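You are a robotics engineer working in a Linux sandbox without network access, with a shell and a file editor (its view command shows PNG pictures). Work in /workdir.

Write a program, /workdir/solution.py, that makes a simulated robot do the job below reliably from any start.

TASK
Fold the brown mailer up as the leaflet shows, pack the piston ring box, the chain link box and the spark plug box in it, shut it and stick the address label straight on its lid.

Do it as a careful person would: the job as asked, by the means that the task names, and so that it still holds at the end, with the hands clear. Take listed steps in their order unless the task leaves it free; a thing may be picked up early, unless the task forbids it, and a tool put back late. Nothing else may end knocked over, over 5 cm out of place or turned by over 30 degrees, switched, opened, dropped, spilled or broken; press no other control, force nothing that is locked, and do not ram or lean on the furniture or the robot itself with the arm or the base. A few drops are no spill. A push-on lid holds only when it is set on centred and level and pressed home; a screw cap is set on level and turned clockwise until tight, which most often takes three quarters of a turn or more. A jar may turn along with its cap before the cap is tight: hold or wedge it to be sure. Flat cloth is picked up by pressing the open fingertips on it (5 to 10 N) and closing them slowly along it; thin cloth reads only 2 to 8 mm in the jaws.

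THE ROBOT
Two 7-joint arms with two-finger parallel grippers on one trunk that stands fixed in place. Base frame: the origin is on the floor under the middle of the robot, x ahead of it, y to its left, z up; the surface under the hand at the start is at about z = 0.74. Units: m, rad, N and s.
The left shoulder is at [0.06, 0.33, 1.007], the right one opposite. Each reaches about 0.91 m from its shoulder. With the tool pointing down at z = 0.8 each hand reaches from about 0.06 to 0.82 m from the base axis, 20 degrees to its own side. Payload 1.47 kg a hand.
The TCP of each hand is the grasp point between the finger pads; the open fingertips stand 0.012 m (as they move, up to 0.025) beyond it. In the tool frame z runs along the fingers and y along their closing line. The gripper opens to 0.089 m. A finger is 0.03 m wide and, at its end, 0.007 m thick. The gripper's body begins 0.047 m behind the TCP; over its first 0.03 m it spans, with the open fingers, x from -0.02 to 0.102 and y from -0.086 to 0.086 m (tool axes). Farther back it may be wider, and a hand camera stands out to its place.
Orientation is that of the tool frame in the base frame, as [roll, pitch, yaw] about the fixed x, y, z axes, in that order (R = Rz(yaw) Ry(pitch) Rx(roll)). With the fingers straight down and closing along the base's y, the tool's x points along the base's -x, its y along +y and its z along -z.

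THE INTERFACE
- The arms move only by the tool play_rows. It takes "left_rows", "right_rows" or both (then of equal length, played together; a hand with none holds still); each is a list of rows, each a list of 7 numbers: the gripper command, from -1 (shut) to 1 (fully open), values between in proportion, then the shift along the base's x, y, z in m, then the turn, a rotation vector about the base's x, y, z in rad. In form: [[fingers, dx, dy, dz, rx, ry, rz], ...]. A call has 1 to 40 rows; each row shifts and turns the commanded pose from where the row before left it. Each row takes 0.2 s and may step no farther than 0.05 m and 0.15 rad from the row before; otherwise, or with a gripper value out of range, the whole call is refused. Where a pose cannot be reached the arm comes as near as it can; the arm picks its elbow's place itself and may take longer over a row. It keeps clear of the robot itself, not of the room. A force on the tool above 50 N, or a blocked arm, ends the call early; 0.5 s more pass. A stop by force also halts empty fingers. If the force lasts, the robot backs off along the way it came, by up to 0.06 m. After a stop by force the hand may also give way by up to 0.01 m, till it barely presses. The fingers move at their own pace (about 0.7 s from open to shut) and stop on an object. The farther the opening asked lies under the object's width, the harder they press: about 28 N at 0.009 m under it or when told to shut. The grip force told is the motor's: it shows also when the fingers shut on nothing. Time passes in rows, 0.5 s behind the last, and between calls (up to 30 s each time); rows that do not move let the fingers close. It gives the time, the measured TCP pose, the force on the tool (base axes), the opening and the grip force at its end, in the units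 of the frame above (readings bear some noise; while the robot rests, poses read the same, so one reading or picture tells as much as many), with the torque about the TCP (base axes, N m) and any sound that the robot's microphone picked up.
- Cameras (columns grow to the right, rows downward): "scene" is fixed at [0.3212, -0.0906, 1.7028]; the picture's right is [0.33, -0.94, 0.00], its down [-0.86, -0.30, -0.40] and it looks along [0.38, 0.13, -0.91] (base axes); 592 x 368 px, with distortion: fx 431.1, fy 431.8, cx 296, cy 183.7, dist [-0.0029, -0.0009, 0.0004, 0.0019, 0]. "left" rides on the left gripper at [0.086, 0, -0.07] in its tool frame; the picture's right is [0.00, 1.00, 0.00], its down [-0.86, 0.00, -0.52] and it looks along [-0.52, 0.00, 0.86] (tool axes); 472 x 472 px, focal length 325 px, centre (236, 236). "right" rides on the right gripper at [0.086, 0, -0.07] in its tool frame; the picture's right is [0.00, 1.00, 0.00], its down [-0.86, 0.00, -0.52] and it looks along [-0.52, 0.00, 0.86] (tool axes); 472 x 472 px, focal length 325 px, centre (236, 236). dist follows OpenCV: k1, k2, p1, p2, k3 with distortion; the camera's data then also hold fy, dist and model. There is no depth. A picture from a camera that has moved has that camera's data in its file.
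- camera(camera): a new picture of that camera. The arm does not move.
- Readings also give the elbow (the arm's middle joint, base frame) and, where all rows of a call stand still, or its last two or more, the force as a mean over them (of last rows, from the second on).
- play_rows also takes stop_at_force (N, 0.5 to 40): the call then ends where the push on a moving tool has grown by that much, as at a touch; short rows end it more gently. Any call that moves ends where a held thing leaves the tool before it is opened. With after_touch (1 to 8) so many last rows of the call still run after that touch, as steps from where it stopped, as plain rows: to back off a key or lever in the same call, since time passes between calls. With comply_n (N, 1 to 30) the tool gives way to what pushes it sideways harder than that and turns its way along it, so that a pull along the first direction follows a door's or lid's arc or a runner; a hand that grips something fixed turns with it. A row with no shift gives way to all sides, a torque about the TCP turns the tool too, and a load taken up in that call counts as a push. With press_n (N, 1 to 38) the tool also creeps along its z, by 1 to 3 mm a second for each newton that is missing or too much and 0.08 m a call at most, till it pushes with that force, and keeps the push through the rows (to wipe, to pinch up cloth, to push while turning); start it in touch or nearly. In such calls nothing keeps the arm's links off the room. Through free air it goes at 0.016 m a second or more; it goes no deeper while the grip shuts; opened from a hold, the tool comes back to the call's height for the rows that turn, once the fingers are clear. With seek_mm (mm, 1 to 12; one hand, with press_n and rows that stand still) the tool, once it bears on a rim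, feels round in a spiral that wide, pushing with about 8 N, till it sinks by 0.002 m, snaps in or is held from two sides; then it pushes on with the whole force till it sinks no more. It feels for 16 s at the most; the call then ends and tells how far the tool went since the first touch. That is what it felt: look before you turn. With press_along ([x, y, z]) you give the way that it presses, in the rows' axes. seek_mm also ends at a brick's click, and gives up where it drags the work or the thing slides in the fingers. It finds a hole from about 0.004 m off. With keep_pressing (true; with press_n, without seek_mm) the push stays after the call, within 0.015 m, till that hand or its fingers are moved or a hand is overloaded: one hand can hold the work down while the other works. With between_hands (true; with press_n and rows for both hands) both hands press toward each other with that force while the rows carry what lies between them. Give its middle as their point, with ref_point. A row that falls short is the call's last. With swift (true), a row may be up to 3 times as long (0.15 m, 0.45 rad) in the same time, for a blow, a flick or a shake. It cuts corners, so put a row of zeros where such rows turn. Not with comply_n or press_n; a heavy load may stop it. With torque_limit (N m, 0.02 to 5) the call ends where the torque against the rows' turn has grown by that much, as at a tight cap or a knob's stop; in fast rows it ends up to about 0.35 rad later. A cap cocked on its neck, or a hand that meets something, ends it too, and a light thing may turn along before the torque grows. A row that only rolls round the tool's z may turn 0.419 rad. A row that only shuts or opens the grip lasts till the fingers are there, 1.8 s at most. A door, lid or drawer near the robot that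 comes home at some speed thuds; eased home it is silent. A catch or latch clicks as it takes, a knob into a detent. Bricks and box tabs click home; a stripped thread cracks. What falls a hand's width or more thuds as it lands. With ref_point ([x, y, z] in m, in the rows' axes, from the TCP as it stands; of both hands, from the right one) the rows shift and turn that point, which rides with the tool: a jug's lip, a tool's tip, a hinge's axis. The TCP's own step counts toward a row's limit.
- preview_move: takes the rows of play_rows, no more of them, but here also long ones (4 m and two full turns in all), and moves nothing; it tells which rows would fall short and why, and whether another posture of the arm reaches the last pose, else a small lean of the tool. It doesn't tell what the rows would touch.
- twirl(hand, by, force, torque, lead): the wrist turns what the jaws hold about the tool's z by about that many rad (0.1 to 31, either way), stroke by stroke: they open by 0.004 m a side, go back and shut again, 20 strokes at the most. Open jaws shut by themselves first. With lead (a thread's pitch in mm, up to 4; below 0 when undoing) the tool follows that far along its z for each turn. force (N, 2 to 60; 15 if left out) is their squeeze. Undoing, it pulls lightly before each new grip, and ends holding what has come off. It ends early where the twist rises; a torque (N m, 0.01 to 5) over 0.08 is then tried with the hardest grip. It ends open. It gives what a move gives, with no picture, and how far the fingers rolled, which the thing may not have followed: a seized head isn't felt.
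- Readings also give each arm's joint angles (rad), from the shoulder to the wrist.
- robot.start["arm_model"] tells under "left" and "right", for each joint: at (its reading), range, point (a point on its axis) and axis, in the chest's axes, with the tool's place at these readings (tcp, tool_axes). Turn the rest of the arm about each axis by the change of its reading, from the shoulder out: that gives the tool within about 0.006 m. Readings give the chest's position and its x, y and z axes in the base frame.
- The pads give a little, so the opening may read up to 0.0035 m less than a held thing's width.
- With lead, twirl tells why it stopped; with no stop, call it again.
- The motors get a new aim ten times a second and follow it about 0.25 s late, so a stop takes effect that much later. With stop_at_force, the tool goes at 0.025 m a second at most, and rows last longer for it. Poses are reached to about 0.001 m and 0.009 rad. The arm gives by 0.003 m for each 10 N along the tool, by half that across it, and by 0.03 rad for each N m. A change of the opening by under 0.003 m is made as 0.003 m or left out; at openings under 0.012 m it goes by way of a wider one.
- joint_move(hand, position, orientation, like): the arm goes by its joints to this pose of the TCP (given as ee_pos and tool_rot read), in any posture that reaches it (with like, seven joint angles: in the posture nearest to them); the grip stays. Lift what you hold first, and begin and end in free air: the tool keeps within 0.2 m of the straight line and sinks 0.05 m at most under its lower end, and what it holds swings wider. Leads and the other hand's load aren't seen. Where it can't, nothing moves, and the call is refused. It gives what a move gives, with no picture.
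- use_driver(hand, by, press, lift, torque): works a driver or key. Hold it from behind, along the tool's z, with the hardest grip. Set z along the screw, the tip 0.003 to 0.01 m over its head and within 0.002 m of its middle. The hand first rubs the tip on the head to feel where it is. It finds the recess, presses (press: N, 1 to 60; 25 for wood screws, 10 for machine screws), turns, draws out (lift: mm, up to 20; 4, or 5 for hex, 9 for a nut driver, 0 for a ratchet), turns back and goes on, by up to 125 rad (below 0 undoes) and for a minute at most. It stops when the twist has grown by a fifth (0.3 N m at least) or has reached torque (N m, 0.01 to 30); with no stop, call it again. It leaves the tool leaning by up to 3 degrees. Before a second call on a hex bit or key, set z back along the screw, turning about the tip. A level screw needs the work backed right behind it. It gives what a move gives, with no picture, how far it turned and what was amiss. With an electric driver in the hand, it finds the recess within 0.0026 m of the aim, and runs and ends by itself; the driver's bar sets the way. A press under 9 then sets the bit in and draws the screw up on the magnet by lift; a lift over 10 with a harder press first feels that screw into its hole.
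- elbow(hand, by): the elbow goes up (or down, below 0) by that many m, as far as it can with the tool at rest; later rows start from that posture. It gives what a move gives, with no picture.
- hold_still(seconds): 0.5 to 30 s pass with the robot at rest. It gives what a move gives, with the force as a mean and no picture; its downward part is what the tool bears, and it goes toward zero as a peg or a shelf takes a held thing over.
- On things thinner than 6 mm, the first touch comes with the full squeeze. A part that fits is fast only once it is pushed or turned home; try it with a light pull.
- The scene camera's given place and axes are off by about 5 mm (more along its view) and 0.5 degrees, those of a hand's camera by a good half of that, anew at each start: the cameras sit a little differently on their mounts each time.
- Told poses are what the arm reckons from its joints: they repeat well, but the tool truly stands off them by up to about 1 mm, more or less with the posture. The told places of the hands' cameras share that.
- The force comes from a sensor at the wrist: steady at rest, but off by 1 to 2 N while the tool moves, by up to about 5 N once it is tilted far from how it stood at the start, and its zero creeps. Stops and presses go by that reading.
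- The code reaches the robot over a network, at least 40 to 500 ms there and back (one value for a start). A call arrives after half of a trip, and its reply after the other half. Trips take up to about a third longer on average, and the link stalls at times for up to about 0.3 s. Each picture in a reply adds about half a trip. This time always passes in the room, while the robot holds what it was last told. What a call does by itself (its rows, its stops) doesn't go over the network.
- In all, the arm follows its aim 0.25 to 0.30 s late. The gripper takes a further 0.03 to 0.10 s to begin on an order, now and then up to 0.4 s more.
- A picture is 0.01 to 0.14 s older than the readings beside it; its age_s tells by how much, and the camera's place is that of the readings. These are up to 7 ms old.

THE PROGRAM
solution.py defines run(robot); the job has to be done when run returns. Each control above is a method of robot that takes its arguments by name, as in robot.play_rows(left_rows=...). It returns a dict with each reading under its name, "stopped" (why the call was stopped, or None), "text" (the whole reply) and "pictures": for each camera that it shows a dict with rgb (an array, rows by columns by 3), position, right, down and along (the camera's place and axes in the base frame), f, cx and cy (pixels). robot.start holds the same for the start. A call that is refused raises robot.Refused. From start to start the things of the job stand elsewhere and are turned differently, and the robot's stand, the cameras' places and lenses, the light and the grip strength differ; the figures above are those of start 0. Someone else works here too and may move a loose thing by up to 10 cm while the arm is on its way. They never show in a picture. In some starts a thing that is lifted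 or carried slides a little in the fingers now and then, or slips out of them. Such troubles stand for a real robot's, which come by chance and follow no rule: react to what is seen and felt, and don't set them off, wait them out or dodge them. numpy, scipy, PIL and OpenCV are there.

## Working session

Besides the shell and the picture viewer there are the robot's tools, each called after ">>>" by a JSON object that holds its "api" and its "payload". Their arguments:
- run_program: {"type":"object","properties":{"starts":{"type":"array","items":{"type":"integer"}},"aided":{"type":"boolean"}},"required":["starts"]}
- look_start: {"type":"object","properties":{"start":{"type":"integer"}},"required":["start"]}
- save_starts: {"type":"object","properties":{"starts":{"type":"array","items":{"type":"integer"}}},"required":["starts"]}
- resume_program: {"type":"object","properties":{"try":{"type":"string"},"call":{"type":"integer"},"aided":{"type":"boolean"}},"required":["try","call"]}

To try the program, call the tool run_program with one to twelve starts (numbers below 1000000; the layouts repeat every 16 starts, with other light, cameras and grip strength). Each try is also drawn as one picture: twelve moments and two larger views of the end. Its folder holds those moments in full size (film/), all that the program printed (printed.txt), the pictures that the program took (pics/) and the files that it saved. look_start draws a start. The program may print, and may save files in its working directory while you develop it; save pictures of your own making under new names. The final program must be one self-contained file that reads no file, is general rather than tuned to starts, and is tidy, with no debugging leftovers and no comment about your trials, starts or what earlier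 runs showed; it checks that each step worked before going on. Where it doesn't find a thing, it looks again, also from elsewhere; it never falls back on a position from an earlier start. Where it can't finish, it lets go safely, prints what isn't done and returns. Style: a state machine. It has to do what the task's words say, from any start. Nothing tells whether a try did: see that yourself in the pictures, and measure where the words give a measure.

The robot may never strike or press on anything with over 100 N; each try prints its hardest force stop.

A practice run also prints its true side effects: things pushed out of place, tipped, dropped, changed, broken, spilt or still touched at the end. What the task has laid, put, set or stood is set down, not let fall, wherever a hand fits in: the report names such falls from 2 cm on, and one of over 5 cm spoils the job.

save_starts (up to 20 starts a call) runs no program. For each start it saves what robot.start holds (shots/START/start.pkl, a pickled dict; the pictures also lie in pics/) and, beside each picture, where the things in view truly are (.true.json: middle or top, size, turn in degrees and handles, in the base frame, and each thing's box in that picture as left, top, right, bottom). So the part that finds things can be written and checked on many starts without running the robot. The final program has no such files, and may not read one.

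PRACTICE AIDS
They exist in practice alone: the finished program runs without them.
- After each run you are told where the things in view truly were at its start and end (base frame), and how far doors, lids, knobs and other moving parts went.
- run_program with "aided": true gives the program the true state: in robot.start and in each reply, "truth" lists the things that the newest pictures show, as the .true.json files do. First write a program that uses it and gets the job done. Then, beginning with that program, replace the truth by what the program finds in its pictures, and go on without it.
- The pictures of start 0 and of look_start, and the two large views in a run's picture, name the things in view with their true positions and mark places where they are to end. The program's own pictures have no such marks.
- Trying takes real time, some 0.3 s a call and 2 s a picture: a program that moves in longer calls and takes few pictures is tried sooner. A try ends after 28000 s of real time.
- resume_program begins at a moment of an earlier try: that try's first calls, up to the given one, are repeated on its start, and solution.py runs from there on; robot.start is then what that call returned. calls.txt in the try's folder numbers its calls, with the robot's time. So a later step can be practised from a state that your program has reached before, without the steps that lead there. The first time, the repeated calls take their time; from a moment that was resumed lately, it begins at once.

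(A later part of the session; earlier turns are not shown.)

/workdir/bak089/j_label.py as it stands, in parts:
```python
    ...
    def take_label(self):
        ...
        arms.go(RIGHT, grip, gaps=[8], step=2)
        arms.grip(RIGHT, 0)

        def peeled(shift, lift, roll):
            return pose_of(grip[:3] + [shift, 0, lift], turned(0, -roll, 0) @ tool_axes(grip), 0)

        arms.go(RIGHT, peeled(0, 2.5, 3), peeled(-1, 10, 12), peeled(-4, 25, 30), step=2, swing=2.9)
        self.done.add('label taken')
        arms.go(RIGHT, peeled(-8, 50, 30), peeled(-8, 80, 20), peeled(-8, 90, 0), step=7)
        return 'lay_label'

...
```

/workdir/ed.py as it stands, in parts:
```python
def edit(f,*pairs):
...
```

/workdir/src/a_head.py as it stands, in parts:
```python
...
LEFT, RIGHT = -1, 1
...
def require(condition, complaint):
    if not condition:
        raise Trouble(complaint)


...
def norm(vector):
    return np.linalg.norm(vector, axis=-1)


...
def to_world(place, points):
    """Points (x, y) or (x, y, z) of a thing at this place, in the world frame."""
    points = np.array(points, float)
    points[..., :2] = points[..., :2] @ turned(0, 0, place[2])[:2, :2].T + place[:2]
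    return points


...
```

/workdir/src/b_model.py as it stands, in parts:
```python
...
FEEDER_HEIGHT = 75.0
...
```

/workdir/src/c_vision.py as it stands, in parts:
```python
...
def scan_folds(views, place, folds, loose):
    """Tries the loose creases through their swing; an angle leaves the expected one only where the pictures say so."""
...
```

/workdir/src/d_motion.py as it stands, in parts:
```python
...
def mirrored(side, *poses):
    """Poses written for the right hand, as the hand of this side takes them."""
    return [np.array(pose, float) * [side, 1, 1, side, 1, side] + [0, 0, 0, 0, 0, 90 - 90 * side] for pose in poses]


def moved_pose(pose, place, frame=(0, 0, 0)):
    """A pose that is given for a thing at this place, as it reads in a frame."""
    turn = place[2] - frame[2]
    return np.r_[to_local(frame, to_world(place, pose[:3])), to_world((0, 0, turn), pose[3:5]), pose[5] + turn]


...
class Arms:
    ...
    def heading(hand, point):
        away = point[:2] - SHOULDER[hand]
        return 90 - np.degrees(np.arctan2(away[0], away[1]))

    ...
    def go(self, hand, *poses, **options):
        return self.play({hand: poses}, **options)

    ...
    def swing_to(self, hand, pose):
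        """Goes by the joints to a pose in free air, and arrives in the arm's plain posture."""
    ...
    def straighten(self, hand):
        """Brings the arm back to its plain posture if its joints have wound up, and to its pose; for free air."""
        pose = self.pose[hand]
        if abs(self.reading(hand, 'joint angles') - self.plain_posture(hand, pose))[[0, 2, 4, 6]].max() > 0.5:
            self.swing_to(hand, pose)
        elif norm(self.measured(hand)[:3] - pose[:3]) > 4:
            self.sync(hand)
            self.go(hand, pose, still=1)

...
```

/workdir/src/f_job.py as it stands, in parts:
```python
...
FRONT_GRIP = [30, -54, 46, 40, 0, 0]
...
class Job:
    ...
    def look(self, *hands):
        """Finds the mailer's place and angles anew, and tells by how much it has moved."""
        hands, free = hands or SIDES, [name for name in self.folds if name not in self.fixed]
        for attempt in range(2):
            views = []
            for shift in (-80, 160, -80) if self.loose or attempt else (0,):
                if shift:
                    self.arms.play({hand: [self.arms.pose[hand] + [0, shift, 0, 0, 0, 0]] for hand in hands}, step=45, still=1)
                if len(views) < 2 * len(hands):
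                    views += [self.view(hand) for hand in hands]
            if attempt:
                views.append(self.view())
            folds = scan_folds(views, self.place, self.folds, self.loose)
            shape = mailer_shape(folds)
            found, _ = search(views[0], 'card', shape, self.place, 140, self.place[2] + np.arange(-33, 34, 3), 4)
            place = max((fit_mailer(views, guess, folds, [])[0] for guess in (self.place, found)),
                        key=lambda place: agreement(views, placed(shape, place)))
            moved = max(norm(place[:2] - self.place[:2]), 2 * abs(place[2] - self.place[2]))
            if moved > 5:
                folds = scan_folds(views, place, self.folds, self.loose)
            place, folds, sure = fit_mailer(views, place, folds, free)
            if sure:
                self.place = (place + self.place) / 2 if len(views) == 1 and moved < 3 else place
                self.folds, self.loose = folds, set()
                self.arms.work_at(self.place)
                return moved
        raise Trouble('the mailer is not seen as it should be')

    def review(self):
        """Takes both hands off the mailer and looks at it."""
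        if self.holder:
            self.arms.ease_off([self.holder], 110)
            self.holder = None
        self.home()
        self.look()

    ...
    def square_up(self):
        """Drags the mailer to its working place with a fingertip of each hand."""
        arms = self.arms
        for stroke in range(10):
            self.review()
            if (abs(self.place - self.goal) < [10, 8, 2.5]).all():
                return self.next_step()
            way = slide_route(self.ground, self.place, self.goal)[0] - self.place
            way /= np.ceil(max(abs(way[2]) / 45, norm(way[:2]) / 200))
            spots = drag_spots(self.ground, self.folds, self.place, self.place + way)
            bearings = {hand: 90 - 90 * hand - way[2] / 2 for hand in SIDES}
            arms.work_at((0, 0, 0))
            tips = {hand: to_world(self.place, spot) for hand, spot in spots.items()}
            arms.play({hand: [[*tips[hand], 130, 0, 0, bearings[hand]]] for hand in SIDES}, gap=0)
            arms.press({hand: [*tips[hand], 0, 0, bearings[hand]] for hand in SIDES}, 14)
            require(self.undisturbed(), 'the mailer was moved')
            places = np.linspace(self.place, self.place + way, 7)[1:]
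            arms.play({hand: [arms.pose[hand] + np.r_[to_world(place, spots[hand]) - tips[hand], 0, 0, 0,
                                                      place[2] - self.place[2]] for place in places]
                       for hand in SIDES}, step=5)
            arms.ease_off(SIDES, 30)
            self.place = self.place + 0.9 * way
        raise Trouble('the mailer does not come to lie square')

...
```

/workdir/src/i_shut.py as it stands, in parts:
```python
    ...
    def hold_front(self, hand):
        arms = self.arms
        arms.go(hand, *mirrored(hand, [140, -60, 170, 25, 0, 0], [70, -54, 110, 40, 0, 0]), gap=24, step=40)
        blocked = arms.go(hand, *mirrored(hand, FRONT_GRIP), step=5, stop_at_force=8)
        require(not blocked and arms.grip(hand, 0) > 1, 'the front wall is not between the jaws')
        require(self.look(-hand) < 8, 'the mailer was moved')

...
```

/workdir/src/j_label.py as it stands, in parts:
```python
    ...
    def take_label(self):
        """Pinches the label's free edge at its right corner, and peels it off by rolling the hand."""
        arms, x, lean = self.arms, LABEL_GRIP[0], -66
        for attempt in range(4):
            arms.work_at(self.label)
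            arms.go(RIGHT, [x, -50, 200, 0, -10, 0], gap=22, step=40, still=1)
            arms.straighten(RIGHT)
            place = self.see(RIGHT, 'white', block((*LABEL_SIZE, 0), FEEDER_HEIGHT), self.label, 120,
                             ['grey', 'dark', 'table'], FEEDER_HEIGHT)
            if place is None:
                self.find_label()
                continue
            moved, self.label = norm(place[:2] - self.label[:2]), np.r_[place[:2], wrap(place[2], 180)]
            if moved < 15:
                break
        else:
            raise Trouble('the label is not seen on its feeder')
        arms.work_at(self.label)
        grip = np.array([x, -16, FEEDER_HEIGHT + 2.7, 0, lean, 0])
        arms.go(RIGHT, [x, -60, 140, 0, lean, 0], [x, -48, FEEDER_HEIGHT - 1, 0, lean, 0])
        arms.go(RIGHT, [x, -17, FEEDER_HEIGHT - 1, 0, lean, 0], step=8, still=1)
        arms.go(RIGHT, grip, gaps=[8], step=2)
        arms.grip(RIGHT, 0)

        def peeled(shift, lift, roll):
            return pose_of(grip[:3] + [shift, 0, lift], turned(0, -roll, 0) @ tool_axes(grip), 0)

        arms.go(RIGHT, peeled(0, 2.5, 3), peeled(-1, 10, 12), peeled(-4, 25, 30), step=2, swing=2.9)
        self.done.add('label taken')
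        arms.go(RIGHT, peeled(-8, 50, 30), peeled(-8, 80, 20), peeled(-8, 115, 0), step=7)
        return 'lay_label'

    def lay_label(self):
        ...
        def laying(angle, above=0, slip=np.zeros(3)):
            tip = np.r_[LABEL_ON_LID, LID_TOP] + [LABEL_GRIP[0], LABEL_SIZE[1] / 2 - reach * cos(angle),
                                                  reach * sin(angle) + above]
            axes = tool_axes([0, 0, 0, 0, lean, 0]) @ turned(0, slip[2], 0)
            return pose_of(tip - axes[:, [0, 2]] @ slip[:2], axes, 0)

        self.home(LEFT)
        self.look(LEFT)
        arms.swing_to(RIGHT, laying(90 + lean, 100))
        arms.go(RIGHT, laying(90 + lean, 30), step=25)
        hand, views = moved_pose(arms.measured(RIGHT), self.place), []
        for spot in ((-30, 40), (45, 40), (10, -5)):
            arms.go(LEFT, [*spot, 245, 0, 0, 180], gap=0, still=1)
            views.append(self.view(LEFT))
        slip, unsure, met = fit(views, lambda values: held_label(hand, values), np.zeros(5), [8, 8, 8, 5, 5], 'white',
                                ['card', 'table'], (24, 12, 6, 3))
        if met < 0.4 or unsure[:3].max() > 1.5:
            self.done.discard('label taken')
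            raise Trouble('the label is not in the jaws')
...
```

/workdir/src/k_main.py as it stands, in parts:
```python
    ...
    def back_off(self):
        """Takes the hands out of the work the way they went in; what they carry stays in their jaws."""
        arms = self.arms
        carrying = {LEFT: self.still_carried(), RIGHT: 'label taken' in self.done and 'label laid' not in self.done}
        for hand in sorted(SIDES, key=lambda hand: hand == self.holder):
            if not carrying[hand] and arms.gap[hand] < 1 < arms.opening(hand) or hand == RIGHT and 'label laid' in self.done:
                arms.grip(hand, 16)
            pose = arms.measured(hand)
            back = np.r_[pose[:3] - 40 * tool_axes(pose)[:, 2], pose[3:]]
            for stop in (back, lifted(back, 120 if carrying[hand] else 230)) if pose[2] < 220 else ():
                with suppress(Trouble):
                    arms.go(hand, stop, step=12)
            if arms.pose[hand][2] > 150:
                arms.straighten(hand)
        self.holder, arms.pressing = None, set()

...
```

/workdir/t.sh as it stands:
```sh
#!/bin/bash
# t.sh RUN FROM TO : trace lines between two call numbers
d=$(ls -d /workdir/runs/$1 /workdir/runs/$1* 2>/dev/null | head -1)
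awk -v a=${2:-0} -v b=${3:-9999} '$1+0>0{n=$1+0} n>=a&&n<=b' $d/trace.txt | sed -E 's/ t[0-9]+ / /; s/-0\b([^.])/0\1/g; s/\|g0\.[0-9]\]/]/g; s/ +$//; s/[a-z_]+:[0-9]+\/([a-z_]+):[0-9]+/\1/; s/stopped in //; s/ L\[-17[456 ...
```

```bash
cd /workdir; cat runs/094*/exp.txt
```

```text
0 0 [0.8 0.9 -0.7 2.3 0.3 -0.9 2.1] [1.9 0.9 -0.9 2.4 1.2 -0.3 1.7]
0 1 [1.8 -1.1 -2.1 2.7 -0.1 -1.1 0.5] !joint 1, 6 at its end  [3.1 -1.2 -1.9 2.3 0.9 -1.7 0.7] !joint 1, 6 at its end 
0 2 [0.4 0.7 -0.6 2.7 -0.2 -1.4 1.9] [1.4 0.6 -0.3 2.2 1.3 -0.7 1.3]
0 3 [1.8 1.6 -1.2 2.3 1.1 0.2 2.3] [1.8 0.8 -0.8 2.5 0.9 -0.5 1.9]
0 4 [0.0 0.6 0.0 2.8 0.2 -1.4 1.6] [0.7 0.7 0.4 2.2 1.2 -1.0 1.1]
0 5 [-1.3 -1.6 1.9 2.5 2.7 0.4 0.7] [-1.0 -1.2 2.0 2.3 2.2 0.0 0.8]
0 6 [-0.7 0.6 0.4 2.0 1.9 0.7 -1.1] [2.0 1.0 -1.0 2.1 2.4 -0.2 0.5]
0 7 [-0.5 0.9 0.7 2.3 0.0 -1.0 1.0] [0.3 0.8 0.8 2.3 1.1 -1.3 1.1]
0 8 [1.1 1.0 -0.8 2.3 0.4 -0.7 2.2] [2.0 0.9 -1.0 2.4 0.9 -0.2 2.1]
0 9 [1.7 1.3 -1.1 2.3 0.8 -0.1 2.4] [1.9 0.8 -1.0 2.6 0.6 -0.4 2.2]
0 10 [-0.0 0.7 -0.2 2.8 -0.2 -1.5 1.7] [0.9 0.6 0.2 2.2 1.3 -1.0 1.2]
0 11 [1.3 1.1 -1.0 2.5 0.6 -0.5 2.4] [1.9 0.8 -1.0 2.5 0.7 -0.4 2.2]
0 12 [-0.4 0.5 0.1 2.1 1.9 0.8 -1.0] [2.0 1.0 -1.0 2.1 2.3 -0.1 0.7]
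0 13 [1.3 1.0 -0.9 2.5 0.7 -0.7 2.2] [1.9 0.8 -0.9 2.5 0.8 -0.4 2.0]
0 14 [-1.3 -1.2 2.0 2.6 0.5 -0.3 2.7] [-1.1 -1.0 2.1 2.5 0.6 -0.2 2.4]
0 15 [0.5 0.8 -0.5 2.4 0.1 -1.0 2.0] [1.5 0.6 -0.5 2.4 1.2 -0.7 1.5]
1 0 [0.3 0.7 -0.1 2.3 0.4 -1.0 1.6] [1.0 0.6 0.1 2.2 1.3 -0.9 1.2]
1 1 [-0.3 0.6 0.0 2.6 -0.4 -1.3 1.5] [0.6 0.6 0.4 2.3 1.1 -1.1 1.2]
1 2 [-0.1 0.6 -0.0 2.7 -0.1 -1.3 1.6] [0.7 0.7 0.4 2.2 1.2 -1.1 1.1]
1 3 [1.8 1.5 -1.2 2.3 1.0 0.2 2.4] [1.9 0.8 -0.9 2.5 0.9 -0.4 2.0]
1 4 [-0.4 0.7 0.5 2.8 0.2 -1.5 1.3] [0.4 0.8 0.8 2.2 1.1 -1.3 1.0]
1 5 [-0.2 0.7 0.5 2.6 0.7 -1.5 1.4] [0.4 0.7 0.7 2.3 1.1 -1.2 1.1]
1 6 [-1.4 1.3 1.1 2.1 -0.7 -0.2 0.8] [0.4 0.8 0.8 2.2 1.1 -1.3 1.0]
1 7 [-0.2 0.7 0.3 2.3 -0.1 -1.0 1.4] [0.6 0.6 0.5 2.4 1.1 -1.1 1.2]
1 8 [0.8 0.8 -0.5 2.2 0.6 -0.8 1.8] [1.6 0.7 -0.5 2.3 1.4 -0.6 1.4]
1 9 [1.7 1.4 -1.1 2.2 1.1 -0.0 2.2] [1.8 0.7 -0.8 2.5 0.9 -0.5 1.9]
1 10 [-0.5 0.7 0.3 2.8 -0.2 -1.4 1.3] [0.5 0.8 0.7 2.2 1.2 -1.2 1.0]
1 11 [-0.1 0.8 0.6 2.3 0.9 -1.4 1.2] [0.3 0.7 0.7 2.3 1.1 -1.2 1.1]
1 12 [-1.4 1.3 1.2 2.2 -0.4 -0.1 0.4] [0.3 0.9 0.8 2.2 1.1 -1.3 1.0]
1 13 [-0.1 0.8 0.6 2.3 0.8 -1.4 1.2] [0.3 0.8 0.7 2.3 1.1 -1.3 1.1]
1 14 [0.2 0.8 0.5 2.4 1.1 -1.4 1.4] [0.6 0.7 0.6 2.2 1.2 -1.1 1.1]
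1 15 [-0.0 0.7 0.1 2.4 0.2 -1.1 1.5] [0.7 0.6 0.4 2.4 1.1 -1.0 1.2]
2 0 True [1.0 1.1 -0.9 2.3 0.1 -0.8 2.4] [2.0 1.0 -1.1 2.5 0.6 -0.2 2.3]
2 1 True [0.3 0.8 -0.6 2.6 -0.4 -1.4 2.0] [1.4 0.6 -0.4 2.4 1.2 -0.7 1.5]
2 2 True [0.5 0.8 -0.7 2.6 -0.2 -1.4 2.1] [1.7 0.8 -0.7 2.3 1.4 -0.5 1.4]
2 3 True [1.8 1.5 -1.2 2.3 1.0 0.2 2.4] [1.8 0.8 -0.9 2.5 0.9 -0.4 1.9]
2 4 True [0.9 0.9 -0.8 2.8 0.1 -1.3 2.3] [2.0 0.9 -0.9 2.4 1.1 -0.3 1.8]
2 5 True [1.3 1.0 -0.9 2.8 0.4 -0.9 2.5] [2.0 0.9 -1.0 2.6 0.6 -0.4 2.3]
2 6 True [-0.0 1.0 -0.6 1.8 -1.0 -1.3 2.3] [2.1 1.1 -1.0 2.2 1.9 -0.1 1.1]
2 7 True [0.7 0.9 -0.8 2.3 -0.2 -1.1 2.2] [1.9 0.8 -0.9 2.5 0.7 -0.4 2.1]
2 8 True [1.1 1.0 -0.9 2.3 0.3 -0.7 2.3] [2.0 1.0 -1.1 2.5 0.7 -0.2 2.3]
2 9 True [1.7 1.4 -1.1 2.3 0.9 -0.1 2.3] [1.9 0.8 -0.9 2.5 0.7 -0.4 2.1]
2 10 True [0.4 0.8 -0.7 2.8 -0.2 -1.5 2.0] [1.5 0.7 -0.4 2.3 1.4 -0.6 1.3]
2 11 True [1.3 1.1 -1.0 2.5 0.6 -0.5 2.4] [2.0 0.8 -1.0 2.6 0.6 -0.4 2.3]
2 12 True [-0.1 1.0 -0.5 1.8 -1.1 -1.3 2.2] [1.7 0.8 -0.7 2.3 1.4 -0.5 1.4]
2 13 True [1.4 1.0 -1.0 2.5 0.5 -0.6 2.4] [2.0 0.9 -1.0 2.6 0.6 -0.4 2.3]
2 14 False [-1.3 -1.2 2.0 2.6 0.6 -0.3 2.6] [-1.1 -1.0 2.1 2.5 0.5 -0.2 2.4]
2 15 True [0.7 0.9 -0.8 2.4 -0.0 -1.0 2.3] [1.9 0.8 -1.0 2.6 0.7 -0.4 2.2]
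```

```bash
cd /workdir; cat > e.py <<'E'
from ed import edit
edit('d_motion.py',
"""            self.swing_to(hand, pose)
        elif norm(""","""            with suppress(Trouble):
                self.swing_to(hand, pose)
        if norm(""")
edit('j_label.py',
'''        """Pinches the label's free edge at its right corner, and peels it off by rolling the hand."""
''','''        """Pinches the label's free edge at its right corner, and peels it off by rolling the hand.

        The hand leans over in the arm's own plane before it turns to the label, so that the wrist does not wind up.
        """
''',
"""        arms.go(RIGHT, [x, -60, 140, 0, lean, 0], [x, -48, FEEDER_HEIGHT - 1, 0, lean, 0])
""","""        spot = to_world(self.label, (x, -10))
        arms.go(RIGHT, moved_pose([0, 0, 170, 0, -60, 0], (*spot, arms.heading(RIGHT, spot) - 90), self.label),
                [x, -60, 140, 0, lean, 0], [x, -48, FEEDER_HEIGHT - 1, 0, lean, 0])
""",
"peeled(-8, 115, 0), step=7)","peeled(-8, 90, 0), step=7)",
"""        arms.swing_to(RIGHT, laying(90 + lean, 100))
        arms.go(RIGHT, laying(90 + lean, 30), step=25)
""","""        arms.go(RIGHT, laying(90 + lean, 70), laying(90 + lean, 30), step=25)
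""")
edit('k_main.py',"120 if carrying[hand] else 230","120 if hand == LEFT and self.carried else 230",
"""        self.review()
        if 'folded' in self.done and self.boxes:""","""        self.loose = set(self.folds) - self.fixed
        self.review()
        if 'folded' in self.done and self.boxes:""")
edit('f_job.py',"""                folds = scan_folds(views, place, self.folds, self.loose)
""","""                folds = scan_folds(views, place, self.folds, free if len(views) > 1 else self.loose)
""")
edit('i_shut.py',
("        arms.go(hand, *mirrored(hand, [140, -60, 170","        require(not blocked"),
"""        arms.go(hand, *mirrored(hand, [140, -60, 170, 25, 0, 0], [70, -59, 110, 40, 0, 0]), gap=44, step=40)
        blocked = arms.go(hand, *mirrored(hand, [36, -59, 56, 40, 0, 0]), step=5, stop_at_force=8)
        blocked = blocked or arms.go(hand, *mirrored(hand, FRONT_GRIP), gaps=[20], step=5, stop_at_force=8)
""")
E
python3 e.py && MAXTR=4 ./dev.sh none; W=150 ./t.sh 093_start8 420 470 | grep -v " look " | cut -c1-130 | head -40; grep -h TICK runs/093*/trace.txt
```

```text
424 pick L[-369 689 95|0 0 0|g51.6] R[174 489 249|0 0 0|g13.9] M -1 478 0 0
  SEE chain link box -372.0 693.0 -43.5 err -1.0 2.0 0.5
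426 pick L[-372 693 40|0 0 0|g51.6] R[174 489 249|0 0 0|g13.9] M -1 478 0 0
427 pick L[-372 693 8|0 0 0|g51.6] R[174 489 249|0 0 0|g13.9] M -1 478 0 0
428 grip L[-372 693 9|0 0 0|g31.9/18] R[174 489 249|0 0 0|g13.9] M -1 478 0 0
429 pick L[-372 693 40|0 0 0|g31.9/18] R[174 489 249|0 1 0|g13.9] M -1 478 0 0
430 pack:1435 L[-372 215 94|0 0 0|g31.9/18] M -1 -1 0 0
431 pack:1437 L[-250 -10 95|0 0 0|g31.9/19] M -1 -1 0 0
432 home L[-250 -10 95|0 0 0|g31.9/18] M -1 -1 0 0
  LOOK (1,) err 0.4 1.3 -0.1 LI=-32/-36 TU=1/0 cpu0.5
434 pack:1442 L[36 22 87|0 0 0|g31.9/18] M 0 -1 0 0
435 set_down L[36 22 16|0 0 0|g31.9/18] M 0 -1 0 0
436 set_down L[36 22 11|0 0 0|g31.9/18] M 0 -1 0 0 row 4 (left hand): the force on the tool changed
437 grip L[36 22 11|0 0 0|g37.1] M 1 -1 0 0
438 set_down L[35 22 39|0 0 0|g37.1] M 1 -1 0 0
439 pack:1445 L[-200 -11 129|1 0 0|g37.1] M 1 -1 0 0
440 home M 1 -1 0 0
441 home M 1 -1 0 0
442 swing_to M 1 -1 0 0  joint_move J 0.4 -0.1 -0.0 2.0 -0.0 1.2 1.9
  LOOK () err 0.1 1.0 0.1 LI=-32/-36 TU=0/0 cpu0.7
  TICK chain link box red:1.1 0.9 blue:1.2 1.0 yellow:0.0 0.0
STATE pack 448 -1
449 pick L[-310 450 96|0 0 0|g88.7] R[174 489 249|0 0 0|g13.9] M 0 478 0 0
  SEE spark plug box -307.9 451.2 134.9 err 1.1 2.2 -0.1
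451 pick L[-308 451 41|0 0 0|g88.7] R[174 489 249|0 1 0|g13.9] M 0 478 0 0
452 pick L[-308 452 5|0 0 0|g88.7] R[174 489 249|0 0 0|g13.9] M 0 478 0 0
453 grip L[-308 452 5|0 0 0|g78.0/17] R[174 489 249|0 1 0|g13.9] M 0 478 0 0
454 pick L[-308 452 41|0 0 0|g78.0/17] R[174 489 249|0 0 0|g13.9] M 0 478 0 0
455 pack:1435 L[-308 -27 96|0 0 0|g78.0/17] M 0 -1 0 0
456 pack:1437 L[-254 -11 96|0 0 0|g78.0/17] M 0 -1 0 0
457 pack:1437 L[-250 -10 96|0 0 0|g78.0/16] M 0 -1 0 0
458 home L[-250 -10 96|0 0 0|g78.0/16] M 0 -1 0 0
  LOOK (1,) err -0.1 1.2 -0.2 LI=-32/-36 TU=1/0 cpu0.5
460 pack:1442 L[0 -25 88|0 0 0|g78.0/17] M 0 -1 0 0
461 set_down L[0 -25 12|0 0 0|g78.0/16] M 0 -1 0 0
462 set_down L[0 -25 9|0 0 0|g78.0/17] M 0 -1 0 0 row 3 (left hand): the force on the tool changed
463 grip L[0 -25 9|0 0 0|g83.2] M 0 -1 0 0
464 set_down L[0 -25 37|0 0 0|g83.2] M 0 -1 0 0
465 pack:1445 L[-200 -10 130|0 1 0|g83.2] M 0 -1 0 0
466 home M 0 -1 0 0
  TICK piston ring box red:1.0 0.3 blue:0.0 0.0 yellow:0.0 0.0
  TICK chain link box red:1.0 0.3 blue:1.1 1.0 yellow:0.0 0.0
  TICK spark plug box red:1.0 0.3 blue:1.1 0.9 yellow:1.1 1.3
  TICK piston ring box red:1.1 0.9 blue:0.0 0.0 yellow:0.0 0.0
  TICK chain link box red:1.1 0.8 blue:1.2 0.9 yellow:0.0 0.0
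  TICK spark plug box red:1.1 0.8 blue:1.2 0.9 yellow:1.1 0.3
  TICK piston ring box red:1.1 0.8 blue:0.0 0.0 yellow:0.0 0.0
  TICK chain link box red:1.1 0.7 blue:1.1 1.0 yellow:0.0 0.0
  TICK spark plug box red:1.1 0.7 blue:1.1 0.9 yellow:1.2 0.6
  TICK piston ring box red:1.1 0.2 blue:0.0 0.0 yellow:0.0 0.0
  TICK chain link box red:1.0 0.2 blue:1.1 1.0 yellow:0.0 0.0
  TICK spark plug box red:1.0 0.2 blue:1.2 1.0 yellow:1.2 1.0
  TICK piston ring box red:1.1 0.9 blue:0.0 0.0 yellow:0.0 0.0
  TICK chain link box red:1.1 0.9 blue:1.2 1.0 yellow:0.0 0.0
  TICK spark plug box red:1.0 0.9 blue:1.2 0.9 yellow:1.1 0.3
```

```bash
cd /workdir && ls && wc -l src/*.py && cat dev.sh && cat src/z_dev.py | head -120
```

```text
bak089
big.py
clr.py
dev.sh
e.py
ed.py
geo.py
kin.py
last.sh
lib.py
mk.sh
mont.py
pics
runs
shots
solution.py
src
start0
steps.py
t.sh
tmp
   71 src/a_head.py
   82 src/b_model.py
  266 src/c_vision.py
  337 src/d_motion.py
   69 src/e_plan.py
  375 src/f_job.py
  210 src/g_fold.py
   41 src/h_pack.py
  114 src/i_shut.py
  121 src/j_label.py
   99 src/k_main.py
   87 src/z_dev.py
 1872 total
#!/bin/bash
# dev.sh "stopstate,stopstate" ck files...
cd /workdir; cat src/[a-y]_*.py src/z_dev.py > solution.py
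python3 - "$@" <<'P'
import sys,os
open('solution.py','a').write(f"MAXTR={os.environ.get('MAXTR',0)}\nOVERRIDE={os.environ.get('OV','')!r}\nSTOP={sys.argv[1].split(',')!r}\nCK={[open(f).read() for f in sys.argv[2:]]!r}\n")
P
python3 -c "import ast;ast.parse(open('solution.py').read())" && (python3 -m pyflakes solution.py 2>/dev/null | head)

import pickle, base64, sys, zlib, traceback, time
np.set_printoptions(precision=1,suppress=True,linewidth=200)
TR=open('trace.txt','w'); T={}; NC=[0]; LAST={}
def tplace(t): return np.r_[from_base(t['centre'])[:2],wrap(t['yaw']+90)]
SH={'front wall':'front','back wall':'back','lid':'lid','tuck flap':'tuck'}
for s_,n_ in NAME.items():
    for a_,b_ in(('front ear','front ear'),('back ear','back ear'),('lid wing','wing'),('outer wall','outer'),('wall top','rim'),('inner wall','inner')): SH[n_+' '+a_]=(b_,s_)
def sh(k): return k[:2].upper() if isinstance(k,str) else 'LR'[k[1]>0]+k[0][:2]
def tfolds(): return {SH[k[13:]]:t['now'] for k,t in T.items() if k[13:] in SH and 'now' in t}
def f0(v): return ' '.join(f'{x:.0f}' for x in v)
def f1(v): return ' '.join(f'{x:.1f}' for x in v)
def tr(*a): print(*a,file=TR,flush=True)
class Spy:
    def __init__(s,robot): s.r=robot; s.start=robot.start; s.Refused=robot.Refused; s.note(robot.start)
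    def note(s,r):
        for t in r.get('truth') or []: T[t['name']]=t
    def __getattr__(s,k):
        def f(**kw):
            NC[0]+=1; r=getattr(s.r,k)(**kw); s.note(r); return r
        return f
def where():
    fs=[f for f in traceback.extract_stack()[:-2] if f.name not in('call','play','go','by','run','<module>','_run_code','run_path','_run_module_as_main','_run_module_code','look2','push','<listcomp>')]
    return '/'.join(f'{f.name[:9]}:{f.lineno}' for f in fs[-2:])
_call=Arms.call
def call2(s,c,**kw):
    st=_call(s,c,**kw); H=lambda h:f"{'LR'[h>0]}[{f0(s.measured(h)[:3])}|{f0(s.force(h))}|g{s.opening(h):.1f}{'/%.0f'%s.reading(h,'finger_force') if 1<s.opening(h) and s.reading(h,'finger_force')>2 else ''}]"
    m=tplace(T['brown mailer']) if 'brown mailer' in T else s.frame; d=np.r_[to_local(s.frame,m[:2]),m[2]-s.frame[2],T.get('brown mailer',{}).get('tilt',0)]
    tr(NC[0],f"t{s.reply['t']:.0f}",where(),H(LEFT),H(RIGHT),'M',f0(d),*[f'{sh(k)}={a:.0f}' for k,a in sorted(tfolds().items(),key=lambda e:sh(e[0])) if abs(a-LAST.get(k,0))>1.5 and not LAST.update({k:a})],st[:60],*re.findall(r'heard.*|[^\n]*out of reach[^\n]*',s.reply['text']),c if c=='joint_move' else '',('J '+f1(s.reading(RIGHT,'joint angles'))) if 'label' in where() or c=='joint_move' else '')
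    return st
Arms.call=call2
_pin=Arms.pulled_in
def pin2(s,h,p):
    q=_pin(s,h,p)
    if norm(q-np.array(p,float))>1.5: tr('  PULL',h,f0(p),f'by {norm(q-np.array(p,float)):.0f}')
    return q
Arms.pulled_in=pin2
_tick=Job.tick_off
def tick2(s,name):
    colour,size=BOXES[name]; floor=to_world(s.place,grid(np.arange(-78,79,2),np.arange(-48,49,2),size[2]).reshape(-1,3)); vs=[s.view(h) for h in SIDES]
    tr('  TICK',name,*[f'{c}:'+f1([v.share(floor,c)*4*len(floor)/z[0]/z[1] for v in vs]) for c,z in BOXES.values()]); _tick(s,name)
Job.tick_off=tick2
_look=Job.look
def look2(s,*h,**kw):
    t0=time.process_time()
    try: return _look(s,*h,**kw)
    finally:
        tf=tfolds(); tr('  LOOK',h,'err',f1(s.place-tplace(T['brown mailer'])) if T else '',*[f"{sh(k)}={a:.0f}/{tf.get(k,np.nan):.0f}" for k,a in s.folds.items() if k not in s.fixed],f'cpu{time.process_time()-t0:.1f}')
Job.look=look2
_und=Job.undisturbed
def und2(s):
    r=_und(s); tr('  UNDIST',r); return r
Job.undisturbed=und2
KEYS=('cameras','place','goal','label','ground','folds','fixed','boxes','loose','clicks_before','done','side','holder','carried')
def dump(j,state):
    d={k:getattr(j,k) for k in KEYS}; d['cameras']={k:vars(c) for k,c in j.cameras.items()}; d['ground']=j.ground and {'edge':j.ground.edge,'distance':np.round(j.ground.distance).astype(np.int16)}
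    d['arms']={k:v for k,v in vars(j.arms).items() if k not in('robot','reply')}; d['state']=state; d['n']=NC[0]; d['t']=j.arms.reply['t']; d['p']=j.arms.reply['left_ee_pos']+j.arms.reply['right_ee_pos']; d['T']=T
    open(f'ck_{NC[0]:04d}_{state}.b64','wb').write(base64.b64encode(zlib.compress(pickle.dumps(d))))
def restore(j,st):
    ds=[pickle.loads(zlib.decompress(base64.b64decode(b))) for b in CK]; d=min(ds,key=lambda d:abs(d['t']-st['t'])+1000*abs(np.array(d['p'])-np.r_[st['left_ee_pos'],st['right_ee_pos']]).sum())
    for k in KEYS: setattr(j,k,d.get(k,getattr(j,k)))
    for k,v in d['cameras'].items(): j.cameras[k]=Camera(); vars(j.cameras[k]).update(v)
    j.ground=Ground.__new__(Ground); vars(j.ground).update(d['ground']); vars(j.arms).update(d['arms']); NC[0]=d['n']; T.update({**d['T'],**T}); return d['state']
_see=Job.see
def see2(s,hand,kind,*a):
    p=_see(s,hand,kind,*a); n={'white':'address label',**{c:n for n,(c,_) in BOXES.items()}}[kind]
    tr('  SEE',n,'None' if p is None else f1(p),'err',f1(np.r_[(p-tplace(T[n]))[:2],wrap(p[2]-tplace(T[n])[2],90)]) if p is not None and n in T else '')
    return p
Job.see=see2
_fit=fit
def fit(views,build,guess,spread,kind,*a):
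    r=_fit(views,build,guess,spread,kind,*a)
    if kind=='white': tr('  FIT',f1(r[0]),'unsure',f1(r[1]),f'met {r[2]:.2f}')
    return r
def run(robot):
    global JOB
    robot=Spy(robot); JOB=j=Job(robot); state=restore(j,robot.start) if robot.start['t']>1 else 'survey'; log=[]
    if OVERRIDE: exec(OVERRIDE,globals(),{'j':j}); state=getattr(j,'forced',state)
    visits=Counter(); troubles=0
    while state and state not in STOP and visits[state]<10 and troubles<=MAXTR:
        visits[state]+=1; tr('STATE',state,NC[0],j.side)
        try: new=getattr(j,state)()
        except Trouble as e: log.append(f'{state}@{NC[0]}:{str(e)[:60]}'); tr('TROUBLE',e); new='recover'; troubles+=1
        if state in('survey','clear_table') and j.ground: tr('goal',j.goal,'edge',j.ground.edge,f1(j.arms.table.values()),*[f0(p) for p in j.boxes.values()])
        state=new; dump(j,state)
    tr('END',state,NC[0])
    print(*log[-6:],'END',state,NC[0],sep='; ')
```

```bash
cd /workdir && cat src/a_head.py src/b_model.py
```

```text
"""Folds the mailer, packs the three boxes, shuts it and sticks the address label on its lid.

Lengths are in mm and angles in degrees. The world frame lies on the table top under the robot's middle:
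x to the robot's right, y ahead, z up. A place is (x, y, turn). A hand's pose is
(x, y, z of the shut fingertips, lean of the wrist toward x, toward y, bearing of the hand's camera).
"""
import re
from collections import Counter
from contextlib import suppress
from itertools import product

import cv2
import numpy as np
from scipy import ndimage
from scipy.optimize import least_squares
from scipy.spatial.transform import Rotation

LEFT, RIGHT = -1, 1
SIDES = (LEFT, RIGHT)
NAME = {LEFT: 'left', RIGHT: 'right'}
UP = np.array([0.0, 0.0, 1.0])
BASE_TO_WORLD = np.array([[0.0, -1, 0], [1, 0, 0], [0, 0, 1]])
TABLE_HEIGHT = 740.0


class Trouble(Exception):
    """A step did not go as it should."""


def require(condition, complaint):
    if not condition:
        raise Trouble(complaint)


def sin(angle):
    return np.sin(np.radians(angle))


def cos(angle):
    return np.cos(np.radians(angle))


def norm(vector):
    return np.linalg.norm(vector, axis=-1)


def wrap(angle, period=360):
    return (angle + period / 2) % period - period / 2


def turned(*vector):
    """The matrix of a rotation vector."""
    return cv2.Rodrigues(np.radians(np.array(vector, float)))[0]


def to_world(place, points):
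    """Points (x, y) or (x, y, z) of a thing at this place, in the world frame."""
    points = np.array(points, float)
    points[..., :2] = points[..., :2] @ turned(0, 0, place[2])[:2, :2].T + place[:2]
    return points


def to_local(place, points):
    points = np.array(points, float)
    points[..., :2] = (points[..., :2] - place[:2]) @ turned(0, 0, place[2])[:2, :2]
    return points


def from_base(position):
    return BASE_TO_WORLD @ np.array(position) * 1000 - TABLE_HEIGHT * UP


# Shapes: every thing is a list of convex solids, each given by its corners.

CARD = 3.0
BOXES = {'piston ring box': ('red', (56, 56, 16)), 'chain link box': ('blue', (50, 32, 16)),
         'spark plug box': ('yellow', (78, 20, 20))}
LABEL_SIZE = (90, 70)
FEEDER_HEIGHT = 75.0


def both_halves(outline):
    return outline + [(-x, y) for x, y in reversed(outline)]


def rectangle(x0, x1, y0, y1):
    return [(x0, y0), (x1, y0), (x1, y1), (x0, y1)]


def prism(outline, low, high):
    return np.array([(x, y, z) for z in (low, high) for x, y in outline], float)


def mailer_panels():
    """name: (the panel it hangs on, a point on its crease, the way from the crease outward, its outlines)."""
    tuck = [(75, 221.6)] + [(55 + 20 * cos(a), 257.7 + 20 * sin(a)) for a in (0, 30, 60, 90)]
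    panels = {
        'base': (None, None, None, [rectangle(-91, 91, -54, 54)]),
        'front': ('base', (0, -54), (0, -1), [rectangle(-87.5, 87.5, -116.5, -54)]),
        'back': ('base', (0, 54), (0, 1), [rectangle(-87.5, 87.5, 54, 117.2)]),
        'lid': ('back', (0, 117.2), (0, 1), [rectangle(-79.5, 79.5, 117.2, 221.6)]),
        'tuck': ('lid', (0, 221.6), (0, 1), [both_halves(tuck)]),
    }
    right_half = {
        'front ear': ('front', 87.5, [[(87.5, -56.5), (132.5, -56.5), (136.8, -60), (136.8, -99), (112, -113),
                                       (87.5, -114.5)]]),
        'back ear': ('back', 87.5, [[(87.5, 57), (132.5, 57), (136.8, 60.5), (136.8, 99), (112, 113), (87.5, 115)]]),
        'wing': ('lid', 79.5, [[(79.5, 118.5), (90, 120.5), (105, 129.5), (120, 144.5), (133.2, 164), (133.2, 195.5),
                                (79.5, 215)]]),
        'outer': ('base', 91, [rectangle(91, 154, -55, 55)]),
        'rim': ('outer', 154, [rectangle(154, 160.7, -53, 53)]),
        'inner': ('rim', 160.7, [[(160.7, -51), (221.2, -48.2), (221.2, 48.2), (160.7, 51)],
                                 rectangle(221, 223.6, 19, 38), rectangle(221, 223.6, -38, -19)]),
    }
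    for side in SIDES:
        for name, (parent, x, outlines) in right_half.items():
            panels[name, side] = ((parent, side) if parent in right_half else parent, (side * x, 0), (side, 0),
                                  [[(side * px, py) for px, py in outline] for outline in outlines])
    return {name: (*rest, [prism(outline, 0, CARD) for outline in outlines])
            for name, (*rest, outlines) in panels.items()}


PANELS = mailer_panels()
SWING = {'front': (0, 100), 'back': (0, 100), 'lid': (-60, 92), 'tuck': (-10, 120), 'front ear': (-50, 120),
         'back ear': (-50, 120), 'wing': (-10, 120), 'outer': (0, 91), 'rim': (0, 95), 'inner': (0, 150)}


def swing_of(name):
    """The least and the greatest angle at which a crease can be found."""
    return SWING[name if name in SWING else name[0]]


def mailer_shape(folds):
    """The mailer with its creases at these angles; those left out lie flat."""
    moves, solids = {}, []
    for name, (parent, crease, outward, flat) in PANELS.items():
        turn, shift = moves.get(parent, (np.eye(3), np.zeros(3)))
        if folds.get(name):
            fold, crease = turned(outward[1] * folds[name], -outward[0] * folds[name], 0), np.r_[crease, CARD / 2]
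            turn, shift = turn @ fold, shift + turn @ (crease - fold @ crease)
        moves[name] = turn, shift
        solids += [solid @ turn.T + shift for solid in flat]
    return solids


def block(size, foot=0.0):
    return [prism(rectangle(-size[0] / 2, size[0] / 2, -size[1] / 2, size[1] / 2), foot, foot + size[2])]


def placed(shape, place):
    corners = to_world(place, np.vstack(shape))
    return np.split(corners, np.cumsum([len(solid) for solid in shape])[:-1])
```

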